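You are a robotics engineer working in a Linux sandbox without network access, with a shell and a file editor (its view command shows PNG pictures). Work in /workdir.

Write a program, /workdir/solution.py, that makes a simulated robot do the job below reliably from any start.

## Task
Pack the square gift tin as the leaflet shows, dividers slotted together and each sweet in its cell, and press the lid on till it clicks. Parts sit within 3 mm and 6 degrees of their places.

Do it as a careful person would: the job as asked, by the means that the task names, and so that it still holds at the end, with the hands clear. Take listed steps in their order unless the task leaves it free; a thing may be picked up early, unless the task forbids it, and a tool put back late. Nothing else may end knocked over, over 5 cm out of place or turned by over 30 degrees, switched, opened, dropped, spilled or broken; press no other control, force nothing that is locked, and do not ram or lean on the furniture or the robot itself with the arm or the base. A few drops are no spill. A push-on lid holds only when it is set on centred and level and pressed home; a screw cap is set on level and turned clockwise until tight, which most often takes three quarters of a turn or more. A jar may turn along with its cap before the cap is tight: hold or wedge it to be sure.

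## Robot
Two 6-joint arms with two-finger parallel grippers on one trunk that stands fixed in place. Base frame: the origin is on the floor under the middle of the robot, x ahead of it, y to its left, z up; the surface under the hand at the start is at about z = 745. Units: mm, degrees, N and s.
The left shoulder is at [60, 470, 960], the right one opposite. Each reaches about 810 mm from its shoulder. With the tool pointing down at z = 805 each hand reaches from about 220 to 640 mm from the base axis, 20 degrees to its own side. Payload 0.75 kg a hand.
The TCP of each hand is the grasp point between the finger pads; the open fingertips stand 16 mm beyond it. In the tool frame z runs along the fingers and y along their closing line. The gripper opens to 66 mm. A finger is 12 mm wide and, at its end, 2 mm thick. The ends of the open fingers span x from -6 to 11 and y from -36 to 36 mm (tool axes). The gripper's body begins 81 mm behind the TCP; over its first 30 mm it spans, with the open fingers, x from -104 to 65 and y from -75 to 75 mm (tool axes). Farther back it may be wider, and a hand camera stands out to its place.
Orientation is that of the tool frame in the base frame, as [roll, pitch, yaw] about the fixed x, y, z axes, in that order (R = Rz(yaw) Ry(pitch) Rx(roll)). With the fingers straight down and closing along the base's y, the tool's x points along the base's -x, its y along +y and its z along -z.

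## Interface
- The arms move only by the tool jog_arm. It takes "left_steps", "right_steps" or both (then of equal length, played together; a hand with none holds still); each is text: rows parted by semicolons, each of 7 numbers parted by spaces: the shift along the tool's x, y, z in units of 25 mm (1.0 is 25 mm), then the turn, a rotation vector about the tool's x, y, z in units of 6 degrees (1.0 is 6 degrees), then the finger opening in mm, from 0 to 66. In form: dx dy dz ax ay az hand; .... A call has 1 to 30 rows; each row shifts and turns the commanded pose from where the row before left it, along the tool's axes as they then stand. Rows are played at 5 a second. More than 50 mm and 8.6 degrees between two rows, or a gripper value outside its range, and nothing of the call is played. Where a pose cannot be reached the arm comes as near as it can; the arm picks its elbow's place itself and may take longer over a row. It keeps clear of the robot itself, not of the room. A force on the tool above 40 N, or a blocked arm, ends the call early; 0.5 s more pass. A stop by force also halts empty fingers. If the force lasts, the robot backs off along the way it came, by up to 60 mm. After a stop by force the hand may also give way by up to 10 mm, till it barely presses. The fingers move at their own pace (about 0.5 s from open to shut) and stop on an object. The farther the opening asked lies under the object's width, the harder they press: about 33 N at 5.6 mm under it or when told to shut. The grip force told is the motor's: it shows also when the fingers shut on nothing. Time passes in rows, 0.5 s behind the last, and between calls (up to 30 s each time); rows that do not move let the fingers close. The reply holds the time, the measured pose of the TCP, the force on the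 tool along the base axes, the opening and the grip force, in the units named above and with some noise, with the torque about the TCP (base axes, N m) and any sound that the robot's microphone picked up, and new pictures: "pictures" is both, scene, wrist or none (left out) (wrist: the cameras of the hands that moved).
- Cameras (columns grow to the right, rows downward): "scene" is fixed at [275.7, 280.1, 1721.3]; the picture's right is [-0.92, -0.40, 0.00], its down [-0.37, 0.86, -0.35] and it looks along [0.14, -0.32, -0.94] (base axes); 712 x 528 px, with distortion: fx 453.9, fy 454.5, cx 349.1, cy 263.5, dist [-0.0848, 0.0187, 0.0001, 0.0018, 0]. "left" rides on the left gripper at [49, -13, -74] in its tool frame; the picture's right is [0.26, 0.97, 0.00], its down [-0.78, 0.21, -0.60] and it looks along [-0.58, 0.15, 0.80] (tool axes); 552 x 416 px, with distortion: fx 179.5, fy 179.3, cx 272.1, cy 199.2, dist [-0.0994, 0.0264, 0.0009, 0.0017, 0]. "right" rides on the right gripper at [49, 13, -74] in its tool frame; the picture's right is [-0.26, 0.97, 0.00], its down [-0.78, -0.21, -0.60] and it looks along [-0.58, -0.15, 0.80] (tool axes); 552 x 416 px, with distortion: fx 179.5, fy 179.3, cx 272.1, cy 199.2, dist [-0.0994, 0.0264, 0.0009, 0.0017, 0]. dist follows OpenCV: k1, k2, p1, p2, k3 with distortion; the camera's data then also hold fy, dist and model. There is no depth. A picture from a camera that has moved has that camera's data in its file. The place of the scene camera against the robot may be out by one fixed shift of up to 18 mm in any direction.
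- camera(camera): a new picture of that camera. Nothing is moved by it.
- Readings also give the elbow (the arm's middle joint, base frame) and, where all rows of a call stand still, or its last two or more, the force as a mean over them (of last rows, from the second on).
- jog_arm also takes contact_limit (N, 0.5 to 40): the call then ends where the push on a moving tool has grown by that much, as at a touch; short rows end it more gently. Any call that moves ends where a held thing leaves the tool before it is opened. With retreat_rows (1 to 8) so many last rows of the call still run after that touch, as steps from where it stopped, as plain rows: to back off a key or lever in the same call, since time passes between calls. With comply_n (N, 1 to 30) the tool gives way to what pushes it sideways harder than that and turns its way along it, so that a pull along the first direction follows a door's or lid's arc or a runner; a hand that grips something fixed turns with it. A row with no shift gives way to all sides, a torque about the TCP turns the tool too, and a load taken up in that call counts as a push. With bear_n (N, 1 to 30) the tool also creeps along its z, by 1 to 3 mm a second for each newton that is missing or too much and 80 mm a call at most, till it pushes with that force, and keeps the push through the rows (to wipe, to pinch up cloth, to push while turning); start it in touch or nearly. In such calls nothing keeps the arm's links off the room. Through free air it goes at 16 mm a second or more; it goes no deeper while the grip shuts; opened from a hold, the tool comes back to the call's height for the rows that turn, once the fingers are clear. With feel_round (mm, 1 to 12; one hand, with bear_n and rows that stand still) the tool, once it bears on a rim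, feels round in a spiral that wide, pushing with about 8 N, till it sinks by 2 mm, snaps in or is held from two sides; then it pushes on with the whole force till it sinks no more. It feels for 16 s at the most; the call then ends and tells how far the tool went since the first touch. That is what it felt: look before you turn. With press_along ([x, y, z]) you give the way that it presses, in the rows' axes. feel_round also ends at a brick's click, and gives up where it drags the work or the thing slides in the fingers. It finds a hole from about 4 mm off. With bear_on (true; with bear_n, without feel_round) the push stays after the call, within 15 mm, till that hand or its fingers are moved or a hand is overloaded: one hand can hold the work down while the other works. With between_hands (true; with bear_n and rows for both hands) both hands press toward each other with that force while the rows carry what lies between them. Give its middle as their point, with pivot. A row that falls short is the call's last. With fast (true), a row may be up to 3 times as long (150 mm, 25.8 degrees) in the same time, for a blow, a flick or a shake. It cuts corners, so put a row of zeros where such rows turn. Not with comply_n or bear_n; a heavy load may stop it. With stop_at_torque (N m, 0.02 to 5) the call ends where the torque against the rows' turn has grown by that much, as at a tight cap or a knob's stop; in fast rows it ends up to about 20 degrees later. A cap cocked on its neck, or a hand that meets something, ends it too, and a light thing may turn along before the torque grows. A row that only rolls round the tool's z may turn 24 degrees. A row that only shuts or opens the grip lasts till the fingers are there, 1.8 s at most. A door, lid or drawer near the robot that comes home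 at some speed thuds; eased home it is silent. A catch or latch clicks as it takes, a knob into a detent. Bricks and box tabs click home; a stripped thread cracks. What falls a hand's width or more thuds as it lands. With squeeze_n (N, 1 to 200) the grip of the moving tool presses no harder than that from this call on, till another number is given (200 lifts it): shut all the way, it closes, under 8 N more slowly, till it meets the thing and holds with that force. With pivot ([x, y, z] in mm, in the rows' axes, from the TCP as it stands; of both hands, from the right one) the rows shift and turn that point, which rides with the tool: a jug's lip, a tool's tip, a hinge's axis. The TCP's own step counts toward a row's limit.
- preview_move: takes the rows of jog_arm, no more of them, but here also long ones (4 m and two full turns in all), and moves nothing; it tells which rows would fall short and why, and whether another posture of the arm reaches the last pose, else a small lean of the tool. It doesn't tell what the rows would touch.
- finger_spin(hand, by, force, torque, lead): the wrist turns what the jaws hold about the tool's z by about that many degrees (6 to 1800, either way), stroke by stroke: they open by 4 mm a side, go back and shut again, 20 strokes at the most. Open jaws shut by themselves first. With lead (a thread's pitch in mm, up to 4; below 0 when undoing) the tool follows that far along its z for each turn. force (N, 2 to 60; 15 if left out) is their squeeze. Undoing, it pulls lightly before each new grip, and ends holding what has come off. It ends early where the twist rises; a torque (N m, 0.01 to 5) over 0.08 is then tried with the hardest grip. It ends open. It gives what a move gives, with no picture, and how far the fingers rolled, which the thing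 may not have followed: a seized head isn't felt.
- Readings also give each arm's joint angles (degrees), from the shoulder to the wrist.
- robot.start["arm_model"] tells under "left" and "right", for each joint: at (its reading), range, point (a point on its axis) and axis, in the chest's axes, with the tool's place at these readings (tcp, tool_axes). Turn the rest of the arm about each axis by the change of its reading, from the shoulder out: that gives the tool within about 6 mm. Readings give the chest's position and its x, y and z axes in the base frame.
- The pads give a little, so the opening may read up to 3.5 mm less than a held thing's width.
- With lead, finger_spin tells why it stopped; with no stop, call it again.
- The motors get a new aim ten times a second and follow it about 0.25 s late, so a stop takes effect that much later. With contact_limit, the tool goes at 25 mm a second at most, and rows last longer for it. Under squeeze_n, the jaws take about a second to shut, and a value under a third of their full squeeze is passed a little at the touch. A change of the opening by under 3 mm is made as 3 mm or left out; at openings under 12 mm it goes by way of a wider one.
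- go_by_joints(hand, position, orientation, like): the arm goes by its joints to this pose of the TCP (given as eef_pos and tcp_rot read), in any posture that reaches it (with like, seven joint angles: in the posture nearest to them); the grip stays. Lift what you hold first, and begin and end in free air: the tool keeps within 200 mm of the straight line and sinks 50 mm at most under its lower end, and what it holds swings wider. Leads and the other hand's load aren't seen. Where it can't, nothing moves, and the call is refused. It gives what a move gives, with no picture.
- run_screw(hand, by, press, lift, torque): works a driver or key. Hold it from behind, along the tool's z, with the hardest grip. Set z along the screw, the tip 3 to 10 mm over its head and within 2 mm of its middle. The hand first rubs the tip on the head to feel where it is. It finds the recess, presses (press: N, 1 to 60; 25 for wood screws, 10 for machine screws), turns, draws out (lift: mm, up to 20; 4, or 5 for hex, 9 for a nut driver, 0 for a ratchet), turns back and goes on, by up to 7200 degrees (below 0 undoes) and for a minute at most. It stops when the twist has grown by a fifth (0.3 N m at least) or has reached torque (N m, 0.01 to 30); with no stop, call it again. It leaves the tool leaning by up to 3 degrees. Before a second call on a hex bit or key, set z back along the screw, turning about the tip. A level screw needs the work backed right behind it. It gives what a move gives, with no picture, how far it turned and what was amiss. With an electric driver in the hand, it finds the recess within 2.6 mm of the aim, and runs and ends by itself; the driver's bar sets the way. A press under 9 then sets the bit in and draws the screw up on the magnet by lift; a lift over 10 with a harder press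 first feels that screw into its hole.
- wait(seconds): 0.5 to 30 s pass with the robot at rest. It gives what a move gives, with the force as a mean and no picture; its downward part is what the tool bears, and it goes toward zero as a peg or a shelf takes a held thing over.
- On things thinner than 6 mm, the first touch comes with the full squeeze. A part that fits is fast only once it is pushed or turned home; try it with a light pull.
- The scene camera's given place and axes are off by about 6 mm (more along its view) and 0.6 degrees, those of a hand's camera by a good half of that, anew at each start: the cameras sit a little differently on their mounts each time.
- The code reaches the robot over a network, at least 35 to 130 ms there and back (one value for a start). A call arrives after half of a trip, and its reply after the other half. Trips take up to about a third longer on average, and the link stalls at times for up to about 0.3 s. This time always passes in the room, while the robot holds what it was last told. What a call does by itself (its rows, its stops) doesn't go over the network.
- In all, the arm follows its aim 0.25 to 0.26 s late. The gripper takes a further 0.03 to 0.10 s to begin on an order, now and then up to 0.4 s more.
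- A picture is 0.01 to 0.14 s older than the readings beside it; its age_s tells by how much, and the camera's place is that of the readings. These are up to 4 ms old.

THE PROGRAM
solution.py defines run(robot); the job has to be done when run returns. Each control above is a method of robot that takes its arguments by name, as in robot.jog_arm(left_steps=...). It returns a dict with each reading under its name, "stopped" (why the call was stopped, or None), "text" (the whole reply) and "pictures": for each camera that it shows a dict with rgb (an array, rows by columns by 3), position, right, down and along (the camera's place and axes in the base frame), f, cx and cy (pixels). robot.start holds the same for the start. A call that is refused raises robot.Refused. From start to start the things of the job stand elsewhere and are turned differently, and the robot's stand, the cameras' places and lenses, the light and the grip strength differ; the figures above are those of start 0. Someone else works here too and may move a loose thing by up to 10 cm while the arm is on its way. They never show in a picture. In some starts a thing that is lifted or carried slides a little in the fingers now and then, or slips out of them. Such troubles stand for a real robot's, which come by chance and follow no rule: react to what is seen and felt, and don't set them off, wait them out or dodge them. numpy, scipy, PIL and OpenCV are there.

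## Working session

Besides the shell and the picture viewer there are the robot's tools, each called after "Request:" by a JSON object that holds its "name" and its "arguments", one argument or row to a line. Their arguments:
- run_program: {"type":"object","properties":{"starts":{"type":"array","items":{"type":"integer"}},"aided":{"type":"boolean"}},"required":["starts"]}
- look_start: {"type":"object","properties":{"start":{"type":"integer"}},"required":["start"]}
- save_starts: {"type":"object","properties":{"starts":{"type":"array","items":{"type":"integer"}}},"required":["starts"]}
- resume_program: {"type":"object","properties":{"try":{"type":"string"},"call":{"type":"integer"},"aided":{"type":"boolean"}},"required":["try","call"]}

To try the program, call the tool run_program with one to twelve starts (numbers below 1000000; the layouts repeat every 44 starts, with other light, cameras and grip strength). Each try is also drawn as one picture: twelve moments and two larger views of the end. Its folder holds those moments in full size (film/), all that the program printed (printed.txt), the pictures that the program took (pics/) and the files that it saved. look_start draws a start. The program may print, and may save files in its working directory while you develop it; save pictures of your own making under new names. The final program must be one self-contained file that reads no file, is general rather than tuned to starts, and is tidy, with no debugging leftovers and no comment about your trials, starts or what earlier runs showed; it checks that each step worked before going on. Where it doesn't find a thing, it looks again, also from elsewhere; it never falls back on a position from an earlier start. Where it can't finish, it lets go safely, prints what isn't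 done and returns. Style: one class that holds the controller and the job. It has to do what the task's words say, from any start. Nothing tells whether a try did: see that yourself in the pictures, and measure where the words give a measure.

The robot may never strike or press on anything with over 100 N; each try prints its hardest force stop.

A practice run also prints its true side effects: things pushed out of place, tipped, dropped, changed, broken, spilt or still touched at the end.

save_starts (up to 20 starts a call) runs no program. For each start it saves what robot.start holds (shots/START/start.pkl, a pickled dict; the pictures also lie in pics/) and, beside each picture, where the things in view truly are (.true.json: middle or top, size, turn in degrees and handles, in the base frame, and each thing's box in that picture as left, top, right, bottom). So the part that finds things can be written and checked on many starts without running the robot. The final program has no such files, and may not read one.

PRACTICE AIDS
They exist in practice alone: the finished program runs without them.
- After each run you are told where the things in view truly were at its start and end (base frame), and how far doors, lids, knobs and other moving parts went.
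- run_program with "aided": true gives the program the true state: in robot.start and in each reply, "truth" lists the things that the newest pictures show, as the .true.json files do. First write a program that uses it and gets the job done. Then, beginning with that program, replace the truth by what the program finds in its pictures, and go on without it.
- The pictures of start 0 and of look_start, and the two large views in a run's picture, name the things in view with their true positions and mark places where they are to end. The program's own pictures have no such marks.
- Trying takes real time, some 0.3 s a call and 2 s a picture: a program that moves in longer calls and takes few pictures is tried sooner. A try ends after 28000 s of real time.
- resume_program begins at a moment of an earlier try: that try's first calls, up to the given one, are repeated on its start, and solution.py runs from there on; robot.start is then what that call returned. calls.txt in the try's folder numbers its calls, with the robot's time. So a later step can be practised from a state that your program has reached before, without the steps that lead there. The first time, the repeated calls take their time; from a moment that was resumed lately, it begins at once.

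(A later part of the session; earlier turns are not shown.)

```bash
cd /workdir && wc -l src/* && cat build.sh && cat src/a_geo.py src/b_vis.py
```

```text
  201 src/a_geo.py
  396 src/b_vis.py
  256 src/c_plan.py
  153 src/d_ctl.py
  210 src/e_see.py
  198 src/f_hand.py
  191 src/g_job.py
    4 src/y_run.py
   78 src/z_dev.py
 1687 total
#!/bin/bash
# build.sh final | build.sh dev [exp/file.py]
cd /workdir
if [ "$1" = final ]; then cat src/[a-y]_*.py > solution.py; else cat src/[a-z]_*.py $2 > solution.py; fi
python -m py_compile solution.py && wc -l solution.py
"""Packs the square gift tin as its leaflet shows and presses the lid on.

Poses are 4 x 4 matrices in the base frame (mm), angles are degrees. A thing's own frame has
its origin in the middle of its underside; the tin's x axis runs from guide to guide.
"""
import itertools
import math
from types import SimpleNamespace

import cv2
import numpy as np
from scipy import ndimage
from scipy.optimize import least_squares
from scipy.spatial import ConvexHull, distance
from scipy.spatial.transform import Rotation

LEFT, RIGHT = "left", "right"
OTHER, SIGN = {LEFT: RIGHT, RIGHT: LEFT}, {LEFT: 1, RIGHT: -1}
TABLE = 745.0
CLEAR = TABLE + 100.0                                       # fingertips this high pass over everything

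# The arm: shoulder to elbow, elbow to wrist, wrist to TCP.
UPPER, FORE, WRIST = 305.85, 300.0, 199.73
SHOULDER = np.array([60.0, 470.0, 960.0])
REACH = 596.0
TIP = np.array([3.8, 0.0, 15.7])                            # middle of the fingertips, tool frame
SHOWN_GAP = 30.0                                            # opening at which a camera measures its fingers

# The things.
TIN_IN, TIN_OUT, TIN_FLOOR, TIN_TOP = 90.0, 92.5, 4.0, 54.0
SLOT, CELL = 30.0, 60.0
SIZE = {"tin": (185.0, 185.0, TIN_TOP), "lid": (192.6, 192.6, 17.0), "card": (179.0, 2.4, 28.0),
        "blondie": (32.0, 32.0, 18.0), "fudge": (29.0, 29.0, 21.0), "snowball": (33.0, 33.0, 32.0)}
SWEETS = ("blondie", "fudge", "snowball")
PERIOD = {"tin": 90, "lid": 90, "card": 180, "blondie": 90, "fudge": 90, "snowball": 15}
FOOT = {"tin": 0.0, "lid": 0.0, "card": 8.0, "blondie": 4.0, "fudge": 4.0, "snowball": 4.0}   # on rack or tray
BALL_RADIUS, FRILL_TOP = 15.5, 16.4
PECAN = (9.0, 6.0, 21.5)                                    # half length, half width, height
CASE_RINGS = (15.1, FRILL_TOP), (16.6, FRILL_TOP), (13.4, 0.0)      # radius and height: lip inside, outside, foot
LID_PRINT, LID_BEAD, KNOB_TOP, LID_HOME = 83.4, 2.5, 44.0, 40.5


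# ---------------------------------------------------------------------------------- geometry

def shift(x=0.0, y=0.0, z=0.0):
    pose = np.eye(4)
    pose[:3, 3] = x, y, z
    return pose


def turn(axis, angle):
    i, j = {"x": (1, 2), "y": (2, 0), "z": (0, 1)}[axis]
    c, s = math.cos(math.radians(angle)), math.sin(math.radians(angle))
    pose = np.eye(4)
    pose[i, i], pose[i, j], pose[j, i], pose[j, j] = c, -s, s, c
    return pose


def twist(vector):
    """The pose made of a shift and a rotation vector."""
    pose = shift(*vector[:3])
    pose[:3, :3] = Rotation.from_rotvec(vector[3:], degrees=True).as_matrix()
    return pose


def untwist(pose):
    return np.r_[pose[:3, 3], Rotation.from_matrix(pose[:3, :3]).as_rotvec(degrees=True)]


def inverse(pose):
    return np.linalg.inv(pose)


def carry(pose, points):
    return np.asarray(points, float) @ pose[:3, :3].T + pose[:3, 3]


def yaw_of(pose):
    return math.degrees(math.atan2(pose[1, 0], pose[0, 0]))


def tilt_of(pose):
    return math.degrees(math.acos(np.clip(pose[2, 2], -1, 1)))


def level(pose, z=None):
    """The same place and heading without any tilt."""
    return shift(pose[0, 3], pose[1, 3], pose[2, 3] if z is None else z) @ turn("z", yaw_of(pose))


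def apart(a, b):
    """Distance between two poses as seen from above."""
    return math.hypot(*(a[:2, 3] - b[:2, 3]))


def wrap(angle, period=360.0):
    return (angle + period / 2) % period - period / 2


def turned_like(pose, model, period):
    """Of the poses that a symmetric thing cannot tell apart, the one nearest to the model."""
    return pose @ turn("z", period * round(yaw_of(inverse(pose) @ model) / period))


def blend(a, b, part):
    step = untwist(inverse(a) @ b)
    return a @ twist(step * part)


def pointing_down(yaw, lean):
    """The tool with its fingertips at the origin; its camera faces yaw, its fingers lean that way."""
    return turn("z", yaw) @ turn("y", 180 - lean) @ shift(*-TIP)


def shoulder(side):
    return SHOULDER * (1, SIGN[side], 1)


def bearing(side, point):
    """The direction from the shoulder to a point, as seen from above."""
    x, y = point[:2] - shoulder(side)[:2]
    return math.degrees(math.atan2(y, x))


def tool_pose(side, q):
    return (shift(*shoulder(side)) @ turn("z", q[0]) @ turn("y", q[1]) @ shift(z=UPPER) @ turn("y", q[2])
            @ shift(z=FORE) @ turn("z", q[3]) @ turn("y", q[4]) @ turn("z", q[5]) @ shift(z=WRIST))


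def joints_for(side, pose):
    """Elbow-up joint angles for a tool pose; a pose beyond reach gives a straight elbow."""
    x, y, z = pose[:3, 3] - WRIST * pose[:3, 2] - shoulder(side)
    bend = math.acos(np.clip((x * x + y * y + z * z - UPPER ** 2 - FORE ** 2) / (2 * UPPER * FORE), -1, 1))
    lift = math.atan2(math.hypot(x, y), z) - math.atan2(FORE * math.sin(bend), UPPER + FORE * math.cos(bend))
    waist, lift, bend = np.degrees([math.atan2(y, x), lift, bend])
    rest = (turn("z", waist) @ turn("y", lift + bend)).T @ pose
    wrist = [math.atan2(rest[1, 2], rest[0, 2]), math.acos(np.clip(rest[2, 2], -1, 1)),
             math.atan2(rest[2, 1], -rest[2, 0])]
    return np.r_[waist, lift, bend, np.degrees(wrist)]


def sag(q):
    """How far the arm's weight draws each joint past its aim."""
    upper, fore, hand = np.sin(np.radians(np.cumsum(q[[1, 2, 4]])))
    return np.array([0, 0.79 * upper + 0.61 * fore + 0.32 * hand, 0.51 * fore - 0.13 * hand, 0, 0.08 * hand, 0])


def friction(q):
    """How far each joint trails its aim while it moves."""
    return np.array([0.11, 0.11 + 0.64 * abs(sag(q)[1]), 0.33, 0.16, 0.13, 0.12])


def box(low, high):
    """A convex solid as rows (normal, offset); it is where all of them are negative."""
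    return np.r_[np.c_[np.eye(3), -np.array(high, float)], np.c_[-np.eye(3), np.array(low, float)]]


def placed(solid, pose):
    return solid @ inverse(pose)


def body(kind, margin=0.0):
    x, y, z = SIZE[kind]
    return box((-x / 2 - margin, -y / 2 - margin, -margin), (x / 2 + margin, y / 2 + margin, z + margin))


def corners(*sections):
    """The corners of rectangles given as (x from, x to, y from, y to, z)."""
    return np.array([(x, y, s[4]) for s in sections for x in s[:2] for y in s[2:4]], float)


def hull(sections):
    return np.unique(ConvexHull(corners(*sections)).equations.round(6), axis=0)


FINGER = [hull([(-3.5, 11, -1.5, 3, 17.5), (-22, 21, 2, 26, -36), (-28, 21, 3, 28, -50)]),
          hull([(10, 22, 3, 28, -33), (10, 27.5, 3, 28, -39), (10, 29, 3, 29, -48), (10, 26, 3, 30, -57)]),
          hull([(-28, 21, 3, 29, -48), (-28, 21, 3, 29, -82)])]
PALM = box((-104, -75, -200), (30, 75, -78))
TIN_WALLS = [placed(box((TIN_IN, -TIN_OUT, 0), (TIN_OUT, TIN_OUT, TIN_TOP)), turn("z", 90 * k)) for k in range(4)]
RACK = box((-67, -30, -8), (67, 30, 7))


def finger_frames(tool, gap):
    return [tool @ np.diag([1.0, sign, 1, 1]) @ shift(y=gap / 2) for sign in (1, -1)]


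def gripper(tool, gap):
    return [placed(part, frame) for frame in finger_frames(tool, gap) for part in FINGER] + [placed(PALM, tool)]


def blocked(eye, points, solids, near=0.0, far=0.995):
    """Which sight lines meet a solid between near and far (the point itself lies at 1)."""
    hit = np.zeros(len(points), bool)
    for solid in solids:
        rate = (points - eye) @ solid[:, :3].T + 1e-9
        cross = -(solid[:, :3] @ eye + solid[:, 3]) / rate
        hit |= (np.where(rate < 0, cross, near).max(1, initial=near)
                < np.where(rate > 0, cross, far).min(1, initial=far))
    return hit


# ------------------------------------------------------------------------------------ vision

def project(view, points):
    local = (points - view.pose[:3, 3]) @ view.pose[:3, :3]
    depth = np.maximum(local[..., 2], 1e-3)
    x, y = np.clip(local[..., 0] / depth, -9, 9), np.clip(local[..., 1] / depth, -9, 9)
    k1, k2, p1, p2, k3 = view.dist
    r = x * x + y * y
    gain = 1 + np.polyval([k3, k2, k1, 0], np.minimum(r, view.field))
    bent = np.stack([x * gain + 2 * p1 * x * y + p2 * (r + 2 * x * x),
                     y * gain + 2 * p2 * x * y + p1 * (r + 2 * y * y)], -1)
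    return bent * view.focal + view.centre


def in_picture(view, pixels, border=3):
    return np.all((pixels > border) & (pixels < np.array(view.rgb.shape[1::-1]) - 1 - border), -1)


def sample(image, pixels):
    return cv2.remap(image, pixels.astype(np.float32), None, cv2.INTER_LINEAR, borderMode=cv2.BORDER_REPLICATE)


def make_view(picture):
    pose = shift(*picture["position"])
    pose[:3, :3] = Rotation.from_matrix(np.array([picture[k] for k in ("right", "down", "along")]).T).as_matrix()
    focal = np.array([picture["f"], picture.get("fy", picture["f"])])
    centre = np.array([picture["cx"], picture["cy"]]) - 0.5
    return SimpleNamespace(rgb=np.asarray(picture["rgb"], np.float32), pose=pose, focal=focal, centre=centre,
                           dist=picture.get("dist", np.zeros(5)), field=1.6 * np.sum((centre / focal) ** 2),
                           side=None, hands=[])


def ramp(value, low, high):
    return np.clip((value - low) / (high - low), 0, 1)


def colour(name, rgb):
    """How surely (0 to 1) each pixel has the named colour."""
    r, g, b = np.moveaxis(rgb / (rgb.max(-1, keepdims=True) + 12), -1, 0)
    if name == "green":
        return ramp(g - np.maximum(r, b) + 0.07 * ramp(rgb[..., 1], 60, 25) * ramp(g - b, 0.15, 0.3), 0.03, 0.14)
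    if name == "red":
        return ramp(r - g - np.abs(g - b), 0.22, 0.42)
    if name == "orange":
        return ramp(rgb @ np.float32([1, -0.5, -0.65]), 22, 90)
    return ramp(g - b, 0.05, 0.14) * ramp(2 * g - r - b, -0.12, -0.04) * ramp(r - g, -0.05, -0.01)


# Each kind of edge: the colour mix that rises outward across it, the colour that must end there,
# and the rise that counts as a clear edge.
EDGE_KINDS = {"rim": ((1, -2, 1), None, 24), "floor": ((0.5, 0, -1), None, 12), "red": ((-1, 2, -1), None, 40),
              "frill": ((1, -1, 0), None, 14), "case": ((0, 1, 0), None, 40), "any": ((1, 1, 1), None, 30),
              "dark": ((0.3, 0.4, 0.3), None, 40), "pecan": ((-0.7, -0.3, 0.8), None, 20),
              "green": ((0.8, 0, 0.2), "green", 24), "orange": ((-1, 0.5, 0.65), "orange", 26),
              "brown": ((-0.3, 1, 0.1), None, 32), "shade": ((-0.5, -0.5, 0), None, 24)}


def edge(kind, start, end, outward, spacing=4.0):
    """Points along a straight edge, with its direction and a step toward its outer side."""
    start, end = np.array(start, float), np.array(end, float)
    length = np.linalg.norm(end - start)
    count = max(1, round(length / spacing))
    points = start + np.outer((np.arange(count) + 0.5) / count, end - start)
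    return kind, points, np.tile((end - start) / length, (count, 1)), np.tile(np.array(outward, float), (count, 1))


def outline(kind, size, eye, spacing, bevel=0.0):
    """The edges of a box that part it from its background as seen from the eye."""
    half = np.array(size) / 2
    middle = np.array([0, 0, half[2]])
    edges = []
    for along, sa, sb in itertools.product(range(3), (1, -1), (1, -1)):
        axis, a, b = np.roll(np.eye(3), -along, 0) * [[1], [sa], [sb]]
        at = middle + (a + b) * half
        if ((eye - at) @ a > 0) != ((eye - at) @ b > 0) and half[along] > 2:
            outward = np.cross(axis, eye - at)
            outward *= np.sign(outward @ (a + b)) / np.linalg.norm(outward)
            at = at + bevel * (outward - a - b)
            run = axis * (half - bevel - 1)
            edges.append(edge(kind, at - run, at + run, outward, spacing[along]))
    return edges


def square(edges_of_side, eye):
    """The edges of one side of a square thing, repeated on all four."""
    edges = []
    for k in range(4):
        quarter = turn("z", 90 * k)[:3, :3]
        edges += [(kind, *(part @ quarter.T for part in parts)) for kind, *parts in edges_of_side(eye @ quarter)]
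    return edges


def tin_edges(eye):
    def side(eye):
        band = (1.95, 0, -13 if eye[0] - TIN_OUT > 0.02 * (eye[2] - TIN_TOP) else 0)
        edges = [edge("rim", (91.2, -86, TIN_TOP), (91.2, 86, TIN_TOP), band)]
        for a, b in ((-86, -38), (-22, 22), (38, 86)):
            kind, points, along, outward = edge("floor", (TIN_IN, a, TIN_FLOOR), (TIN_IN, b, TIN_FLOOR), (1, 0, 0))
            mouth = points + (eye - points) * (TIN_TOP - TIN_FLOOR) / (eye[2] - TIN_FLOOR)
            seen = np.abs(mouth[:, :2]).max(1) < TIN_IN - 5
            edges.append((kind, points[seen], along[seen], outward[seen]))
        return edges
    return square(side, eye)


def lid_edges(eye):
    half, top = SIZE["lid"][0] / 2, SIZE["lid"][2]

    def side(eye):
        z = LID_BEAD if eye[0] > half else top
        return [edge("rim", (LID_PRINT, -80, top), (LID_PRINT, 80, top), (half - LID_PRINT, 0, 0)),
                edge("red", (half, -86, z), (half, 86, z), (1, 0, 0))]
    return square(side, eye)


def snowball_edges(eye):
    """Where the red paper case meets the ball, the outline of the case, and that of the ball over it."""
    angle = np.radians(np.arange(0, 360, 10.0))
    outward = np.c_[np.cos(angle), np.sin(angle), 0 * angle]
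    inner, top, foot = (outward * radius + (0, 0, z) for radius, z in CASE_RINGS)
    facing = np.sum((eye - top) * outward, 1) / (eye - top)[:, 2]
    outer = np.where(facing[:, None] > 0.3, foot, top)
    near, along = facing > -0.3, np.cross((0, 0, 1), outward)
    sight = eye - (0, 0, FRILL_TOP)
    frame, sine = Rotation.align_vectors([sight], [(0, 0, 1)])[0], BALL_RADIUS / np.linalg.norm(sight)
    normal = frame.apply(outward * math.sqrt(1 - sine ** 2) + (0, 0, sine))
    far = normal[:, 2] > 0.3
    return [("frill", inner[near], along[near], outward[near]), ("case", outer[near], along[near], outward[near]),
            ("any", normal[far] * BALL_RADIUS + (0, 0, FRILL_TOP), frame.apply(along)[far], normal[far])]


def fudge_edges(eye):
    """Its outline, and that of the oval pecan, which lies along its x axis."""
    angle = np.radians(np.arange(0, 360, 12.0))
    round_ = np.c_[np.cos(angle), np.sin(angle), 0 * angle]
    outward = round_ / PECAN / np.linalg.norm(round_ / PECAN, axis=1, keepdims=True)
    pecan = "pecan", (round_ + (0, 0, 1)) * PECAN, np.cross((0, 0, 1), outward), outward
    return outline("brown", SIZE["fudge"], eye, (2, 2, 2.5), 1.5) + [pecan]


def blondie_edges(eye):
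    """Its outline, and the top edges of the sides that face the eye, as these may lie in deep shade."""
    top = edge("shade", (15.3, -13.5, 17.6), (15.3, 13.5, 17.6), (1, 0, 0), 1.6)
    return outline("orange", SIZE["blondie"], eye, (2, 2, 2.5), 1.5) + square(lambda eye: [top] * int(eye[0] > 24), eye)


def finger_edges(eye):
    one = [edge("dark", (9.6, 2.2, 12.1), (13.5, 11.1, -7.5), (0.5, 1, 0.5), 2.5),
           edge("dark", (7.6, 0, 15.67), (-0.3, 0, 15.67), (0, -1, 0.5), 1.3),
           edge("dark", (-3.3, 0.57, 10), (-14.5, 3.68, -21), (-0.3, -1, 0), 4)]
    return [(kind, (points + (0, SHOWN_GAP / 2, 0)) * flip, along * flip, outward * flip)
            for kind, points, along, outward in one for flip in ((1, 1, 1), (1, -1, 1))]


EDGES = {"tin": tin_edges, "lid": lid_edges, "card": lambda eye: outline("green", SIZE["card"], eye, (4, 4, 2)),
         "snowball": snowball_edges, "fudge": fudge_edges, "blondie": blondie_edges, "fingers": finger_edges}


def edge_strength(kind, profiles, width):
    """How clearly an edge shows at each half pixel of each profile; 1 is a clear edge."""
    mix, inside, clear = EDGE_KINDS[kind]
    signal = (100 * np.log(profiles + 20) if kind in ("frill", "case", "pecan") else profiles) @ np.float32(mix) / clear
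    strength = 4 * ndimage.gaussian_filter1d(signal, 1.2, axis=1, order=1)
    if kind == "any":
        strength = 4 * np.linalg.norm(ndimage.gaussian_filter1d(profiles, 1.2, axis=1, order=1), axis=2) / clear
    if kind == "rim":
        ridge = -10 * ndimage.gaussian_filter1d(signal, 2, axis=1, order=2)
        strength = np.where(width[:, None] < 2.6, ridge, strength)
    if inside:
        member = colour(inside, profiles)
        ends = ndimage.maximum_filter1d(np.roll(member, 3, 1), 3, axis=1) - np.roll(member, -4, 1)
        strength *= ramp(ndimage.maximum_filter1d(ends, 3, axis=1), 0.1, 0.5)
    return strength


def visible_edges(view, kind, pose, solids=(), alike=()):
    """The edge points of a thing that no solid hides and that lie on no like-coloured one, by kind of edge.

    Each has its pixel, the edge's direction and outward normal there, the width of the band
    outside it, and its motion along the normal per unit of the thing's own twist.
    """
    eye = view.pose[:3, 3]
    edges = sorted(EDGES[kind](carry(inverse(pose), eye)), key=lambda e: e[0])
    for name, group in itertools.groupby(edges, key=lambda e: e[0]):
        points, along, outward = (np.concatenate(part) for part in list(zip(*group))[1:])
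        world = carry(pose, points)
        pixels = project(view, world)
        seen = in_picture(view, pixels) & ~blocked(eye, world, [*view.hands, *solids])
        seen &= ~blocked(eye, world, alike, 0, 9)
        if seen.any():
            points, along, outward, pixels = points[seen], along[seen], outward[seen], pixels[seen]
            flow = np.stack([project(view, carry(pose, points + 0.1 * axis)) - pixels for axis in np.eye(3)], -1) * 10
            tangent = np.einsum("nij,nj->ni", flow, along)
            tangent /= np.linalg.norm(tangent, axis=1, keepdims=True) + 1e-9
            normal = tangent[:, ::-1] * (1, -1)
            width = np.einsum("ni,nij,nj->n", normal, flow, outward)
            normal *= np.where(width < 0, -1, 1)[:, None]
            pull = np.einsum("ni,nij->nj", normal, flow)
            yield SimpleNamespace(name=name, pixels=pixels, tangent=tangent, normal=normal, width=np.abs(width),
                                  motion=np.c_[pull, np.radians(np.cross(points, pull))])


def search_edges(view, kind, pose, radius, solids, alike):
    """Looks across each visible edge point, up to radius pixels either way.

    Gives the strengths found, each point's motion, where on its profile the edge is expected, and
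    whether that edge shows in any light.
    """
    steps = np.arange(-2 * radius - 8, 2 * radius + 9) / 2
    found = [(np.zeros((0, len(steps) - 14)), np.zeros((0, 6)), np.zeros(0), np.zeros(0, bool))]
    for part in visible_edges(view, kind, pose, solids, alike):
        line = part.pixels[:, None] + part.normal[:, None] * steps[:, None]
        profiles = np.mean([sample(view.rgb, line + k * part.tangent[:, None]) for k in (-1.5, -0.5, 0.5, 1.5)], 0)
        found.append((edge_strength(part.name, profiles, part.width)[:, 7:-7], part.motion,
                      np.where((part.name == "rim") & (part.width < 2.6), part.width / 2, 0),
                      np.full(len(line), part.name not in ("floor", "shade"))))
    return [np.concatenate(part) for part in zip(*found)]


def vote(strength, motion, mean, spread):
    """The twist that lays most edge points on an edge, by a narrowing random search."""
    random = np.random.default_rng(0)
    middle = strength.shape[1] // 2
    votes = np.pad(ramp(strength, 0.25, 1), ((0, 0), (1, 1)))
    tries = mean + random.normal(size=(4000, 6)) * spread
    for blur in np.geomspace(max(middle / 6, 2), 2, 6):
        smooth = ndimage.gaussian_filter1d(ndimage.maximum_filter1d(votes, int(blur) | 1, axis=1), blur / 1.5, axis=1)
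        smooth[:, [0, -1]] = 0
        index = np.clip(np.rint(2 * tries @ motion.T).astype(int) + middle + 1, 0, votes.shape[1] - 1)
        score = smooth[np.arange(len(motion)), index].sum(1) - 0.3 * np.sum(((tries - mean) / spread) ** 2, 1)
        best = tries[np.argsort(-score)[:60]]
        a, b, c = random.integers(60, size=(3, 1500))
        tries = np.r_[best, best[a // 2] + 0.45 * (best[b] - best[c])]
    return best[0]


def nearest_peaks(strength, expected, radius):
    """Offset (pixels) and weight of the edge on each profile that is clearest and nearest."""
    before, here, after = strength[:, :-2], strength[:, 1:-1], strength[:, 2:]
    place = (np.arange(here.shape[1]) - here.shape[1] // 2) / 2 - expected[:, None]
    merit = np.where((here >= before) & (here > after), here, 0) / (1 + (place / radius) ** 2)
    at = np.arange(len(here)), merit.argmax(1)
    curve = np.minimum(before[at] - 2 * here[at] + after[at], -1e-6)
    offset = place[at] + np.clip((before[at] - after[at]) / curve, -1, 1) / 4
    return offset, ramp(here[at], 0.3, 1) * (merit[at] > 0)


def fit(kind, guess, views, spread, radius=6, solids=(), alike=()):
    """Refines a thing's pose on its edges. Spread is the guess's doubt in the thing's own axes.

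    The result holds the pose, how many edge points agree with it, their share of those that
    should show, and the pose's information matrix.
    """
    spread = np.array(spread, float)
    result = SimpleNamespace(pose=guess, count=0.0, share=0.0, information=np.zeros((6, 6)))
    for span in [r for r in (radius, radius // 3) if r > 4] + [4, 2, 2]:
        found = [search_edges(view, kind, result.pose, span, solids, alike) for view in views]
        strength, motion, expected, sure = (np.concatenate(part) for part in zip(*found))
        if len(motion) < 6:
            result.count = result.share = 0.0
            break
        back = untwist(inverse(result.pose) @ guess)
        if span > 4:
            result.pose = result.pose @ twist(vote(strength, motion, back, spread))
            continue
        offset, clear = nearest_peaks(strength, expected, span)
        step = np.zeros(6)
        for scale in np.geomspace(span / 2, 0.4, 5):
            weight = clear / (1 + ((motion @ step - offset) / scale) ** 2) / 0.7 ** 2
            result.information = motion.T @ (motion * weight[:, None])
            step = np.linalg.solve(result.information + np.diag(spread ** -2),
                                   motion.T @ (weight * offset) + back / spread ** 2)
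        result.pose = result.pose @ twist(step)
        agree = (clear > 0.15) & (np.abs(motion @ step - offset) < 0.9)
        result.count, result.share = float(agree.sum()), max(agree.mean(), agree[sure].sum() / max(sure.sum(), 30))
    return result


# What each thing looks like from above: the height to look at, the score that is worth a closer look,
# and zones (feature, weight, from, to) given as distances outside its footprint.
LOOKS = {"tin": (TIN_TOP, 0.1, [("rim", 0.7, -4, 4), ("cream", 0.3, -22, -5), ("cream", -0.4, 6, 16),
                                ("rim", -1.0, -93, -9)]),
         "lid": (17, 0.4, [("red", 0.8, -10, -1), ("red", -0.8, 6, 16), ("rim", 0.5, -96, -14)]),
         "card": (22, 0.35, [("green", 1, -2, 1.5), ("green", -0.7, 12, 22), ("red", -1, -2, 20)]),
         "fudge": (16, 0.55, [("dark", 1, -8, -1), ("dark", -1, 8, 14)]),
         "blondie": (13, 0.5, [("orange", 1, -16, -1), ("orange", -1, 7, 13)]),
         "snowball": (FRILL_TOP, 0.25, [("line", 1, -2, 2), ("line", -1, -17, -7), ("line", -0.5, 9, 14),
                                        ("dark", -2, -17, -5), ("orange", -2, -17, 0)])}


def features(view, pixels, pitch):
    """Maps (0 to 1) of what marks the things, on a level plane whose points show at these pixels."""
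    smooth = cv2.GaussianBlur(view.rgb, (0, 0), 0.6)
    redness = smooth @ np.float32([1, -2, 1]) / (cv2.dilate(smooth[..., 0], np.ones((5, 5))) + 40)
    thin = cv2.morphologyEx(np.maximum(redness, -0.03), cv2.MORPH_TOPHAT, np.ones((9, 9)))
    rgb = sample(view.rgb, pixels)
    r, g, b = np.moveaxis(rgb / (cv2.medianBlur(np.uint8(rgb), int(80 / pitch) | 1) + np.float32(8)), -1, 0)
    line = cv2.morphologyEx(g, cv2.MORPH_BLACKHAT, cv2.getStructuringElement(cv2.MORPH_ELLIPSE, (7, 7)))
    maps = {name: colour(name, rgb) for name in ("green", "red", "cream")}
    maps.update(rim=sample(cv2.dilate(ramp(thin, 0.06, 0.16), np.ones((2, 2))), pixels), line=ramp(line, 0.04, 0.16),
                dark=ramp(g, 0.8, 0.62) * ramp(g - b, 0.22, 0.12), orange=ramp(g - b, 0.08, 0.18) * ramp(r, 0.4, 0.55))
    return maps


def find(kind, view, area, count=1, solids=(), foot=None):
    """The likeliest places of a kind of thing within an area (x from, x to, y from, y to), best first."""
    height, least, zones = LOOKS[kind]
    length, width, _ = SIZE[kind]
    pitch = 3.0 if width > 100 else 1.5
    foot = TABLE + (FOOT[kind] if foot is None else foot)
    extent = math.ceil((math.hypot(length, width) / 2 + 22) / pitch)
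    xs, ys = (np.arange(low - extent * pitch, high + extent * pitch, pitch) for low, high in (area[:2], area[2:]))
    plane = np.stack(np.meshgrid(xs, ys, [foot + height], indexing="ij"), -1)[:, :, 0]
    pixels = project(view, plane)
    free = ~blocked(view.pose[:3, 3], plane[::3, ::3].reshape(-1, 3), [*view.hands, *solids])
    free = np.kron(free.reshape(plane[::3, ::3].shape[:2]), np.ones((3, 3)))[:len(xs), :len(ys)]
    seen = in_picture(view, pixels) * free
    maps = {name: np.float32(feature * seen) for name, feature in features(view, pixels, pitch).items()}
    grid = np.stack(np.meshgrid(*[np.arange(-extent, extent + 1) * pitch] * 2, indexing="ij"), -1)
    best, heading = np.full(seen.shape, -9.0), np.zeros(seen.shape)
    for yaw in range(0, PERIOD[kind], 3 if length > 100 else 15):
        local = np.abs(grid @ turn("z", yaw)[:2, :2])
        outside = np.hypot(*local.T) - length / 2 if kind == "snowball" else (local - (length / 2, width / 2)).max(-1)
        kernels = {}
        for name, weight, low, high in zones:
            zone = (outside >= low) & (outside <= high)
            kernels[name] = kernels.get(name, 0) + weight * zone / zone.sum()
        score = sum(cv2.filter2D(maps[name], -1, np.float32(kernel)) for name, kernel in kernels.items())
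        heading[score > best] = yaw
        best = np.maximum(best, score)
    best, heading, plane = (part[extent:-extent, extent:-extent] for part in (best, heading, plane))
    places = []
    while len(places) < count and best.max() > least:
        at = np.unravel_index(best.argmax(), best.shape)
        places.append((best[at], shift(*plane[at][:2], foot) @ turn("z", heading[at])))
        best[overlaps(kind, places[-1][1], plane)] = -9
    return places


def overlaps(kind, pose, points):
    """Whether a thing of the same kind at these points would be the one at this pose."""
    local = np.abs(carry(inverse(pose), points))
    return (local[..., 0] < 0.85 * SIZE[kind][0]) & (local[..., 1] < max(0.85 * SIZE[kind][1], 24))


def marks(view, pose, points, step, solids=()):
    """Colours at those points of a thing that show, and on both sides of each, one step away."""
    world = carry(pose, np.array(points, float) + np.multiply.outer((0, 1, -1), step)[:, None])
    pixels = project(view, world)
    hidden = blocked(view.pose[:3, 3], world.reshape(-1, 3), [*view.hands, *solids]).reshape(3, -1)
    return np.log(sample(view.rgb, pixels) + 20)[:, np.all(in_picture(view, pixels) & ~hidden, 0)]


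def guide_evidence(view, tin):
    """Above zero where the dark guides show on the walls that this pose of the tin puts them on."""
    points = list(itertools.product((-86, 86), (-33, -27, 27, 33), (12, 18, 24, 30)))
    here, *beside = marks(view, tin, points, (0, 19, 0), [placed(wall, tin) for wall in TIN_WALLS])[..., 1]
    return float(np.sum(np.clip(np.min(beside, 0) - here, 0, 0.4) - 0.15))


def notches(view, card):
    """How much a divider's top edge differs at the slots from the edge beside them."""
    found = []
    for slot in (-SLOT, SLOT):
        points = list(itertools.product(slot + np.arange(-3, 4), [0], (25, 28)))
        here, before, after = marks(view, card, points, (9, 0, 0))
        if len(here) == len(points):
            change = np.linalg.norm(here - (before + after) / 2, axis=1) - np.linalg.norm(before - after, axis=1) / 2
            found.append(np.sort(change)[-4:].mean())
    return min(found, default=0.0)


def lengthwise(views, card, alike):
    """How far along its x axis a divider's green lies from where this pose has it."""
    world = carry(card, [(x, 0, 26.5) for x in range(-129, 130)])
    green, shifts = np.zeros(len(world)), np.arange(-40, 41)
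    for view in views:
        eye, pixels = view.pose[:3, 3], project(view, world)
        seen = in_picture(view, pixels) & ~blocked(eye, world, view.hands) & ~blocked(eye, world, alike, 0, 9)
        green += seen * (colour("green", sample(view.rgb, pixels[None])[0]) - 0.4)
    return shifts[np.argmax(np.convolve(green, np.ones(179), "valid") - 0.1 * np.abs(shifts))]


def table_edge(view, known):
    """The x of the table's front edge, which is known to lie before that x."""
    xs = np.arange(known + 12, 130, -2.0)
    plane = np.stack(np.meshgrid(xs, np.arange(-160, 161, 8.0), [TABLE], indexing="ij"), -1)[:, :, 0]
    pixels = project(view, plane)
    seen = in_picture(view, pixels) & ~blocked(view.pose[:3, 3], plane.reshape(-1, 3), view.hands).reshape(len(xs), -1)
    blue = np.log(sample(view.rgb, pixels)[..., 2] + 20)
    for row in range(6, len(xs)):
        both = seen[row] & seen[row - 6]
        if both.sum() < 8 or np.mean(blue[row - 6, both] - blue[row, both] > 0.25) > 0.7:
            return xs[row]
    return known
```

```bash
cd /workdir && cat src/c_plan.py src/d_ctl.py
```

```text
# ---------------------------------------------------------------------------------- planning

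# How each thing is held: height of the hold over its foot, how far the fingertips reach beyond
# the hold, its width there, and the squeeze (soft food dents from 7 N on).
HOLDS = {"tin": SimpleNamespace(height=38.0, depth=0.0, width=2.5, squeeze=200),
         "lid": SimpleNamespace(height=36.0, depth=9.0, width=27.0, squeeze=200),
         "card": SimpleNamespace(height=14.0, depth=0.0, width=2.4, squeeze=200),
         "blondie": SimpleNamespace(height=9.5, depth=0.0, width=32.0, squeeze=3),
         "fudge": SimpleNamespace(height=13.0, depth=0.0, width=29.0, squeeze=3),
         "snowball": SimpleNamespace(height=16.0, depth=4.0, width=32.0, squeeze=3)}
LET_GO = 4.0                        # by so much the fingers open in a cell
HOVER = TABLE + TIN_TOP + 16.0      # a carried thing's foot stays this high
FINGER_ENDS = corners((-1.3, 8.9, 0, 0.6, 15.7)), corners((-15.9, 17, 4.1, 19.1, -25))
HAND_BODY = corners((-28, 28, -75, 75, -81), (-104, 65, -26, 26, -81), (45, 60, -25, 25, -68),
                    (-112, 40, -26, 26, -145), (-45, 45, -45, 45, -220))
HAND = np.r_[HAND_BODY, corners((-6, 11, -20, 20, 16))]
DIRECTIONS = np.array([(turn("z", around) @ turn("y", slant))[:3, 2]
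                       for around in range(0, 360, 15) for slant in range(30, 151, 20)])


def clearance(points, others):
    """The width of the gap between two convex clouds of points."""
    return ((points @ DIRECTIONS.T).min(0) - (others @ DIRECTIONS.T).max(0)).max()


def reachable(side, pose):
    wrist = pose[:3, 3] - WRIST * pose[:3, 2]
    if not 230 < np.linalg.norm(wrist - shoulder(side)) < REACH or pose[0, 3] < 245:
        return False
    q = joints_for(side, pose)
    return abs(q[3]) < 95 and 16 < q[4] < 118 and abs(q[5]) < 155


def within_reach(side, pose, bend=22):
    """The pose, leaned outward about the fingertips as far as it takes to keep the elbow so far bent."""
    tip = carry(pose, TIP)
    pivot = shift(*tip) @ turn("z", bearing(side, tip))
    for lean in range(0, 40, 2):
        leaned = pivot @ turn("y", -lean) @ inverse(pivot) @ pose
        if joints_for(side, leaned)[2] > bend:
            break
    return leaned


def lookout(side, x, y, way):
    """A tool pose whose camera sees that spot of the table from so far, clear of the fingers."""
    outward = bearing(side, (x, y))
    for lean in range(-4, 60, 4):
        pose = shift(x, y, TABLE) @ turn("z", outward) @ turn("y", 180 - lean) @ shift(0.14 * way - 49, 0, 74 - way)
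        pose = shift(z=max(0, CLEAR - carry(pose, TIP)[2])) @ pose
        if reachable(side, pose):
            return pose
    return None


def viewpoints(side, camera, mount, things, other=None):
    """Tool poses from which the shut hand's camera measures these things well, best first.

    Each thing is (kind, pose, doubt, solids that hide it, solids that look like it). The poses
    keep clear of the leaflet and of the other hand, if that is given as a cloud of points.
    """
    random = np.random.default_rng(1)
    middle = things[0][1][:3, 3] * (1, 1, 0) + (0, 0, TABLE + TIN_TOP)
    found = []
    for _ in range(9000):
        swing, lean, spin, way, across, up = random.uniform((-70, 0, -150, 160, -42, 12), (70, 44, 150, 330, 42, 40))
        tool = turn("z", bearing(side, middle) + swing) @ turn("y", 180 - lean) @ turn("z", spin)
        sight = tool @ mount @ turn("x", up) @ turn("y", across)
        tool = shift(*middle - carry(sight, (0, 0, way))) @ tool
        hand = carry(tool, HAND)
        if hand[:, 2].min() < CLEAR or hand[:, 0].max() > max(590, middle[0] + 130) or not reachable(side, tool):
            continue
        if other is not None and (clearance(hand, other) < 45 or SIGN[side] * (hand - other.mean(0))[:, 1].mean() < 60):
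            continue
        view = SimpleNamespace(**{**vars(camera), "pose": tool @ mount, "hands": gripper(tool, 0)})
        worth = 0.0
        for kind, pose, doubt, solids, alike in things:
            edges = visible_edges(view, kind, pose, solids, alike)
            motion = np.concatenate([np.zeros((1, 6))] + [part.motion for part in edges])
            worth += np.linalg.slogdet(motion.T @ motion + np.diag(1 / np.square(doubt)))[1] + 2 * math.log(len(motion))
        found.append((worth, tool))
        if len(found) == 300:
            break
    if not found:
        raise RuntimeError(f"the {side} hand has no place to look from")
    return [tool for _, tool in sorted(found, key=lambda item: -item[0])]


def varied(side, poses, count, known):
    """Picks the poses whose joint angles differ most from each other and from the known ones."""
    joints = np.array([joints_for(side, pose) for pose in poses])
    weights, chosen, known = (2, 1, 1, 1, 1, 0.5), [], list(known)
    for _ in range(count):
        index = distance.cdist(joints * weights, np.array(known) * weights).min(1).argmax() if known else 0
        known.append(joints[index])
        chosen.append(poses[index])
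    return chosen


def finger_room(tool, gap):
    """Least distance of the fingers from the rim and from the dividers, which give a little; in the tin's frame."""
    cell = CELL * np.round(carry(tool, TIP) / CELL)
    low, high = (np.concatenate([carry(frame, end) for frame in finger_frames(tool, gap)]) for end in FINGER_ENDS)
    at_rim, at_dividers = (low + (high - low) * ((z - low[:, 2:]) / (high - low)[:, 2:])
                           for z in (TIN_TOP, TIN_FLOOR + SIZE["card"][2]))
    return min(TIN_IN - np.abs(at_rim[:, :2]).max(), SLOT - np.abs(at_dividers - cell)[:, :2].max())


def cover(kind):
    """How far the fingertips reach down over a thing that they hold."""
    return (KNOB_TOP if kind == "lid" else SIZE[kind][2]) - HOLDS[kind].height + HOLDS[kind].depth


def grips(kind):
    """Ways to hold a thing: a cost, and the tool's pose in the thing's frame."""
    hold = HOLDS[kind]
    spots = {"tin": [((x / 40) ** 2, shift(x, y)) for x in (-50, -25, 0, 25, 50) for y in (-91.2, 91.2)],
             "lid": [(0, turn("z", yaw)) for yaw in range(0, 90, 15)],
             "card": [(0, shift()), (15, shift(-48))]}.get(kind, [(0, shift())])
    for (cost, spot), lean in itertools.product(spots, range(-20, 41 if kind == "lid" else 33, 4)):
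        yield cost + (lean / 10) ** 2, spot @ shift(z=hold.height) @ pointing_down(0, lean) @ shift(z=hold.depth)


def in_cell(kind, pose, tin):
    return kind in SWEETS and np.abs(carry(inverse(tin), pose[:3, 3])[:2]).max() < TIN_IN


def stances(kind, pose, tin):
    """The turns in which a symmetric thing may be taken or put; in a cell it may be tipped off the wall."""
    rolls = (0, -3, 3, -6, 6) if in_cell(kind, pose, tin) and apart(pose, tin) > SLOT else (0,)
    return [SimpleNamespace(angle=angle, cost=(roll / 6) ** 2, pose=turn("z", angle) @ tipped(kind, roll))
            for angle in range(0, 360, PERIOD[kind]) for roll in rolls]


def tipped(kind, roll):
    return shift(z=SIZE[kind][1] / 2 * abs(math.sin(math.radians(roll)))) @ turn("x", roll)


def strain(side, kind, pose, grip, tin):
    """What it costs a hand to hold a thing at this pose, infinite where it cannot."""
    tool = pose @ grip
    if not (reachable(side, tool) and reachable(side, shift(z=max(20, HOVER - pose[2, 3])) @ tool)):
        return math.inf
    near_tin = apart(pose, tin) < 230 and kind != "lid"
    if carry(tool, HAND_BODY)[:, 2].min() < TABLE + (TIN_TOP + 4 if near_tin else 30):
        return math.inf
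    q = joints_for(side, tool)
    cost = (q[5] / 110) ** 4 + (q[3] / 70) ** 2 + 4 * (30 / q[2]) ** 3 + 8 / q[4]
    if in_cell(kind, pose, tin):
        room = finger_room(inverse(tin) @ tool, HOLDS[kind].width + LET_GO)
        cost += math.inf if room < -2.5 else 0.6 * max(0, 4 - room) ** 2
    return cost


def plan(side, kind, source, target, tin):
    """The easiest way for a hand to take a thing from one pose to another; its cost is infinite if there is none.

    The tin has to end in the very heading asked for, and the fudge should, for its pecan's sake.
    """
    takes, puts = stances(kind, source, tin), stances(kind, target, tin)
    change = np.subtract.outer([take.angle for take in takes], [put.angle for put in puts])
    fine = np.where(change % {"tin": 360, "fudge": 180}.get(kind, 1), math.inf if kind == "tin" else 40, 0)
    best = SimpleNamespace(cost=math.inf)
    for cost, grip in sorted(grips(kind), key=lambda item: item[0]):
        if cost > best.cost:
            break
        first = [take.cost + strain(side, kind, source @ take.pose, grip, tin) for take in takes]
        if min(first) == math.inf:
            continue
        last = [put.cost + strain(side, kind, target @ put.pose, grip, tin) for put in puts]
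        costs = cost + np.add.outer(first, last) + fine
        if costs.min() < best.cost:
            i, j = np.unravel_index(costs.argmin(), costs.shape)
            best = SimpleNamespace(side=side, cost=costs.min(), grip=grip, take=takes[i].pose, put=puts[j].pose)
    return best


def route(kind, source, place, tin, empty_cells):
    """The first leg of the easiest way to a place in the tin: direct, or to an empty cell for a new grip."""
    def leg(side, start, stop):
        return SimpleNamespace(**vars(plan(side, kind, start, tin @ stop, tin)), stop=stop)

    ways = [leg(side, source, place) for side in OTHER]
    if kind in SWEETS and min(way.cost for way in ways) > 18:
        for cell, angle in itertools.product(empty_cells, (0, 90) if kind == "fudge" else (0,)):
            way = leg(RIGHT, source, cell @ turn("z", angle))
            way.cost += 6 + min(leg(side, tin @ way.stop, place).cost for side in OTHER)
            ways.append(way)
    return min(ways, key=lambda way: way.cost)


def border(pose, length, width):
    """Points all round a rectangle."""
    x, y = np.linspace(-length / 2, length / 2, 20), np.linspace(-width / 2, width / 2, 20)
    return carry(pose, [(a, b, 0) for a, b in [*itertools.product(x, y[[0, -1]]), *itertools.product(x[[0, -1]], y)]])


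def tin_spots(tin, obstacles, edge_x):
    """Free spots to slide the tin to, those that serve both arms best first."""
    def overhang(pose):
        return edge_x - carry(pose, corners((-TIN_OUT, TIN_OUT, -TIN_OUT, TIN_OUT, 0)))[:, 0].min()

    def room(pose):
        sides = np.abs(carry(inverse(pose), obstacles)[:, :2]).max(1).min(initial=500) - TIN_OUT
        off_leaflet = 0.5 * (tin[0, 3] - pose[0, 3]) + 8 - 0.3 * abs(pose[1, 3] - tin[1, 3])
        return np.array([sides - 14, pose[0, 3] - edge_x - 72, off_leaflet])

    def cost(pose):
        left, right = (math.hypot(*(pose[:3, 3] - shoulder(side))[:2]) for side in (LEFT, RIGHT))
        return ((max(0, left - 560) / 16) ** 2 + (max(0, right - 520) / 36) ** 2 + max(0, overhang(pose) + 5) / 8
                + (wrap(yaw_of(pose), 90) / 20) ** 2 + apart(pose, tin) / 150)

    square_up = -wrap(yaw_of(tin), 90)
    spots = [shift(x, y) @ level(tin, TABLE) @ turn("z", square_up * part)
             for x in range(-260, 1, 10) for y in range(-200, 201, 10) for part in (0, 0.5, 0.8, 1)]
    needed = np.minimum(room(tin) - 1, 0)
    for spot in sorted(spots, key=cost):
        if all(np.all(room(blend(tin, spot, part)) >= needed) for part in np.linspace(1, 0.1, 10)):
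            yield spot


def explain(sightings, mounts):
    """The joint offsets, camera mounts and places of the tin that agree best with the sightings.

    A sighting holds what one hand's camera saw of its own fingers (stay None) or of the tin during
    one of its stays at one place. Those that the others contradict are left out.
    """
    places = {seen.stay: level(seen.pose, TABLE) for seen in sightings if seen.stay is not None}
    doubt = np.array([1, 1, 1, 2.5, 2.5, 2.5, 3.5, 3.5, 3.5, 0.35, 0.35, 0.35])
    used = list(sightings)

    def model(x):
        hands = dict(zip(mounts, x[:24].reshape(2, 12) * doubt))
        return SimpleNamespace(used=used, offset={side: part[:6] for side, part in hands.items()},
                               mount={side: mounts[side] @ twist(part[6:]) for side, part in hands.items()},
                               tin={stay: places[stay] @ shift(a, b) @ turn("z", c)
                                    for stay, (a, b, c) in zip(places, x[24:].reshape(-1, 3))})

    def errors(x):
        now, parts = model(x), [x[:24], x[24:] / 100]
        for seen in used:
            pose = now.mount[seen.side] @ seen.from_camera
            if seen.stay is not None:
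                pose = inverse(now.tin[seen.stay]) @ tool_pose(seen.side, seen.joints + now.offset[seen.side]) @ pose
            parts.append(seen.weight @ untwist(pose))
        return np.concatenate(parts)

    while True:
        solution = least_squares(errors, np.zeros(24 + 3 * len(places)), method="lm", ftol=1e-4)
        misfits = np.sum(solution.fun[len(solution.x):].reshape(-1, 6) ** 2, 1)
        if misfits.max(initial=0) < 45:
            return model(solution.x)
        del used[misfits.argmax()]


# ----------------------------------------------------------------------------------- the job

# The leaflet's steps: what goes in, and its places in the tin.
LEAFLET = [("card", [shift(0, y, TIN_FLOOR) for y in (SLOT, -SLOT)]),
           ("card", [shift(x, 0, TIN_FLOOR) @ turn("z", 90) for x in (SLOT, -SLOT)]),
           ("blondie", [shift(z=TIN_FLOOR)]),
           ("blondie", [shift(z=TIN_FLOOR + SIZE["blondie"][2])]),
           ("fudge", [shift(x, y, TIN_FLOOR) for x in (CELL, -CELL) for y in (CELL, -CELL)]),
           ("snowball", [shift(x, y, TIN_FLOOR) for x, y in ((CELL, 0), (0, CELL), (-CELL, 0), (0, -CELL))]),
           ("lid", [shift(z=LID_HOME)])]
STEPS = [(kind, place) for kind, places in LEAFLET for place in places]

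# Spots (x, y, distance) from which each hand looks over its half of the table.
SURVEY = {LEFT: [(400, 300, 330), (620, 300, 380), (300, 340, 330), (420, 170, 280), (420, 440, 280), (290, 220, 280),
                 (290, 440, 280), (520, 380, 300), (620, 120, 340), (700, 450, 340)],
          RIGHT: [(470, -250, 360), (340, -260, 300), (400, -130, 280), (540, -170, 280), (560, -340, 280),
                  (430, -380, 280), (300, -380, 280), (290, -130, 280), (640, -200, 280)]}


def loose_thing(kind, pose, merit=1.0, notched=0.0):
    """A thing that is still to be moved: how well it was seen and, of a divider, how clearly its slots face up."""
    return SimpleNamespace(kind=kind, pose=pose, merit=merit, notched=notched, inspected=False)


class TinPacker:
    """Drives both arms, keeps track of the things on the table and does the job."""

    def __init__(self, robot):
        self.robot, self.reply = robot, robot.start
        self.arms = {}
        for side in (LEFT, RIGHT):
            read, camera = self.read(side), make_view(robot.camera(camera=side)["pictures"][side])
            mount = inverse(read) @ camera.pose
            self.arms[side] = SimpleNamespace(aim=read, goal=read, lost_aim=True, opening=min(self.gap(side), 66),
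                                              trim=np.zeros(6), offset=np.zeros(6), camera=camera,
                                              given_mount=mount, mount=mount, load=None, hold=None, source=None)
        self.sightings, self.stay, self.model = [], 0, None
        self.tin, self.tin_lost, self.spot, self.tray, self.edge = None, True, None, None, 240.0
        self.loose, self.packed, self.way = [], [], None
        self.heard = ""

    # ------------------------------------------------------------------------------ the arms

    def read(self, side):
        pose = shift(*self.reply[side + "_eef_pos"])
        pose[:3, :3] = Rotation.from_euler("xyz", self.reply[side + "_tcp_rot"], degrees=True).as_matrix()
        return pose

    def gap(self, side):
        return float(self.reply[side + "_finger_gap"])

    def joints(self, side):
        return joints_for(side, self.read(side)) + self.arms[side].offset

    def tool(self, side):
        """Where the tool truly is, as far as the calibration knows."""
        return tool_pose(side, self.joints(side))

    def command(self, side, q, lead=0.0):
        """The pose to ask for so that the arm comes to rest at the true joint angles q."""
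        arm = self.arms[side]
        return tool_pose(side, q - arm.offset - sag(q) + arm.trim + lead)

    def jump(self, side, pose):
        """Goes to a pose in free air by an absolute order, after which the arm's aim is known."""
        arm = self.arms[side]
        aim = self.command(side, joints_for(side, pose))
        angles = Rotation.from_matrix(aim[:3, :3]).as_euler("xyz", degrees=True)
        self.reply = self.robot.go_by_joints(hand=side, position=aim[:3, 3].tolist(), orientation=angles.tolist())
        arm.aim, arm.goal, arm.lost_aim = aim, pose, False

    def play(self, side, aims, **options):
        """Plays commanded poses as rows; raises if the robot ends the call early."""
        arm = self.arms[side]
        for first in range(0, len(aims), 30):
            rows = []
            for aim in aims[first:first + 30]:
                step = untwist(inverse(arm.aim) @ aim) / (25, 25, 25, 6, 6, 6)
                rows.append(" ".join(f"{value:.5f}" for value in (*step, arm.opening)))
                arm.aim = aim
            self.reply = self.robot.jog_arm(**{side + "_steps": "; ".join(rows)}, **options)
            self.heard += str(self.reply.get("heard", ""))
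            reason = self.reply["stopped"] or next((key for key in self.reply if "out of reach" in key), None)
            if reason:
                arm.aim, arm.goal, arm.lost_aim = self.command(side, self.joints(side)), self.tool(side), True
                raise RuntimeError(f"the {side} arm stopped: {reason}")

    def move(self, side, pose, step=20.0, straight=True, learn=0.12):
        """Moves the fingertips along a line (or by the joints, at an even height), leading the friction."""
        arm = self.arms[side]
        start, end = self.joints(side), joints_for(side, pose)
        if end[2] < 12:
            raise RuntimeError(f"the {side} arm does not reach that far")
        first, last = carry(self.tool(side), TIP), carry(pose, TIP)
        for count in itertools.count(1):
            path = [tool_pose(side, q) for q in np.linspace(start, end, count + 1)]
            path = [shift(*(tip - carry(way, TIP)) * (straight, straight, 1)) @ way
                    for way, tip in zip(path, np.linspace(first, last, count + 1))]
            steps = np.array([untwist(inverse(a) @ b) for a, b in zip(path, path[1:])]).reshape(-1, 2, 3)
            if np.all(np.linalg.norm(steps, axis=2) < (step, min(6.0, step / 3))) or count > 150:
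                break
        path = [joints_for(side, way) for way in path]
        aims, lead = [], np.zeros(6)
        for before, q in zip(path, path[1:]):
            lead = np.clip(lead + 8 * (q - before), -friction(q), friction(q))
            aims.append(self.command(side, q, lead))
        slack = np.linalg.norm(untwist(inverse(arm.aim) @ aims[0]).reshape(2, 3), axis=1)
        parts = math.ceil(max(slack / (48, 8.4)))
        aims = [blend(arm.aim, aims[0], k / parts) for k in range(1, parts)] + aims
        self.play(side, aims + [aims[-1]] * 2 + [self.command(side, end)])
        arm.goal = pose
        arm.trim = np.clip(arm.trim + learn * np.clip(end - self.joints(side), -1, 1), -2, 2)

    def miss(self, side):
        """How far the fingertips are from their goal, along the base axes."""
        return carry(self.tool(side), TIP) - carry(self.arms[side].goal, TIP)

    def settle(self, side, pose, within=1.0, step=20.0):
        """Moves to a pose and corrects until the fingertips are there."""
        for attempt in range(8):
            self.move(side, pose, step, learn=0.3 if attempt else 0.12)
            if np.linalg.norm(self.miss(side) * (1, 1, 0.5)) < within + 0.06 * attempt:
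                return

    def travel(self, side, pose):
        """Goes to a pose over everything on the table."""
        here = self.tool(side)
        rise, drop = (CLEAR - carry(end, TIP)[2] for end in (here, pose))
        if rise > 5:
            self.move(side, within_reach(side, shift(z=rise) @ here))
        if self.arms[side].lost_aim:
            self.jump(side, self.tool(side))
        self.move(side, within_reach(side, shift(z=drop) @ pose) if drop > 5 else pose, 36, straight=False)
        if drop > 5:
            self.move(side, pose)

    def set_fingers(self, side, opening):
        """Opens or shuts the fingers, no harder than what they hold can bear."""
        arm = self.arms[side]
        if opening != arm.opening:
            arm.opening = float(np.clip(opening, 0, 66))
            squeeze = HOLDS[arm.load].squeeze if arm.load else 200
            self.play(side, [arm.aim] * (3 if squeeze == 200 else 7), squeeze_n=squeeze)

    def look(self, camera):
        """A new picture, placed by the calibration and with the hands marked as things in the way."""
        view = make_view(self.robot.camera(camera=camera)["pictures"][camera])
        if camera in self.arms:
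            view.side, view.joints, view.tool = camera, joints_for(camera, self.read(camera)), self.tool(camera)
            view.pose = view.tool @ self.arms[camera].mount
        view.hands = [solid for side in self.arms for solid in gripper(self.tool(side), self.gap(side))]
        return view
```

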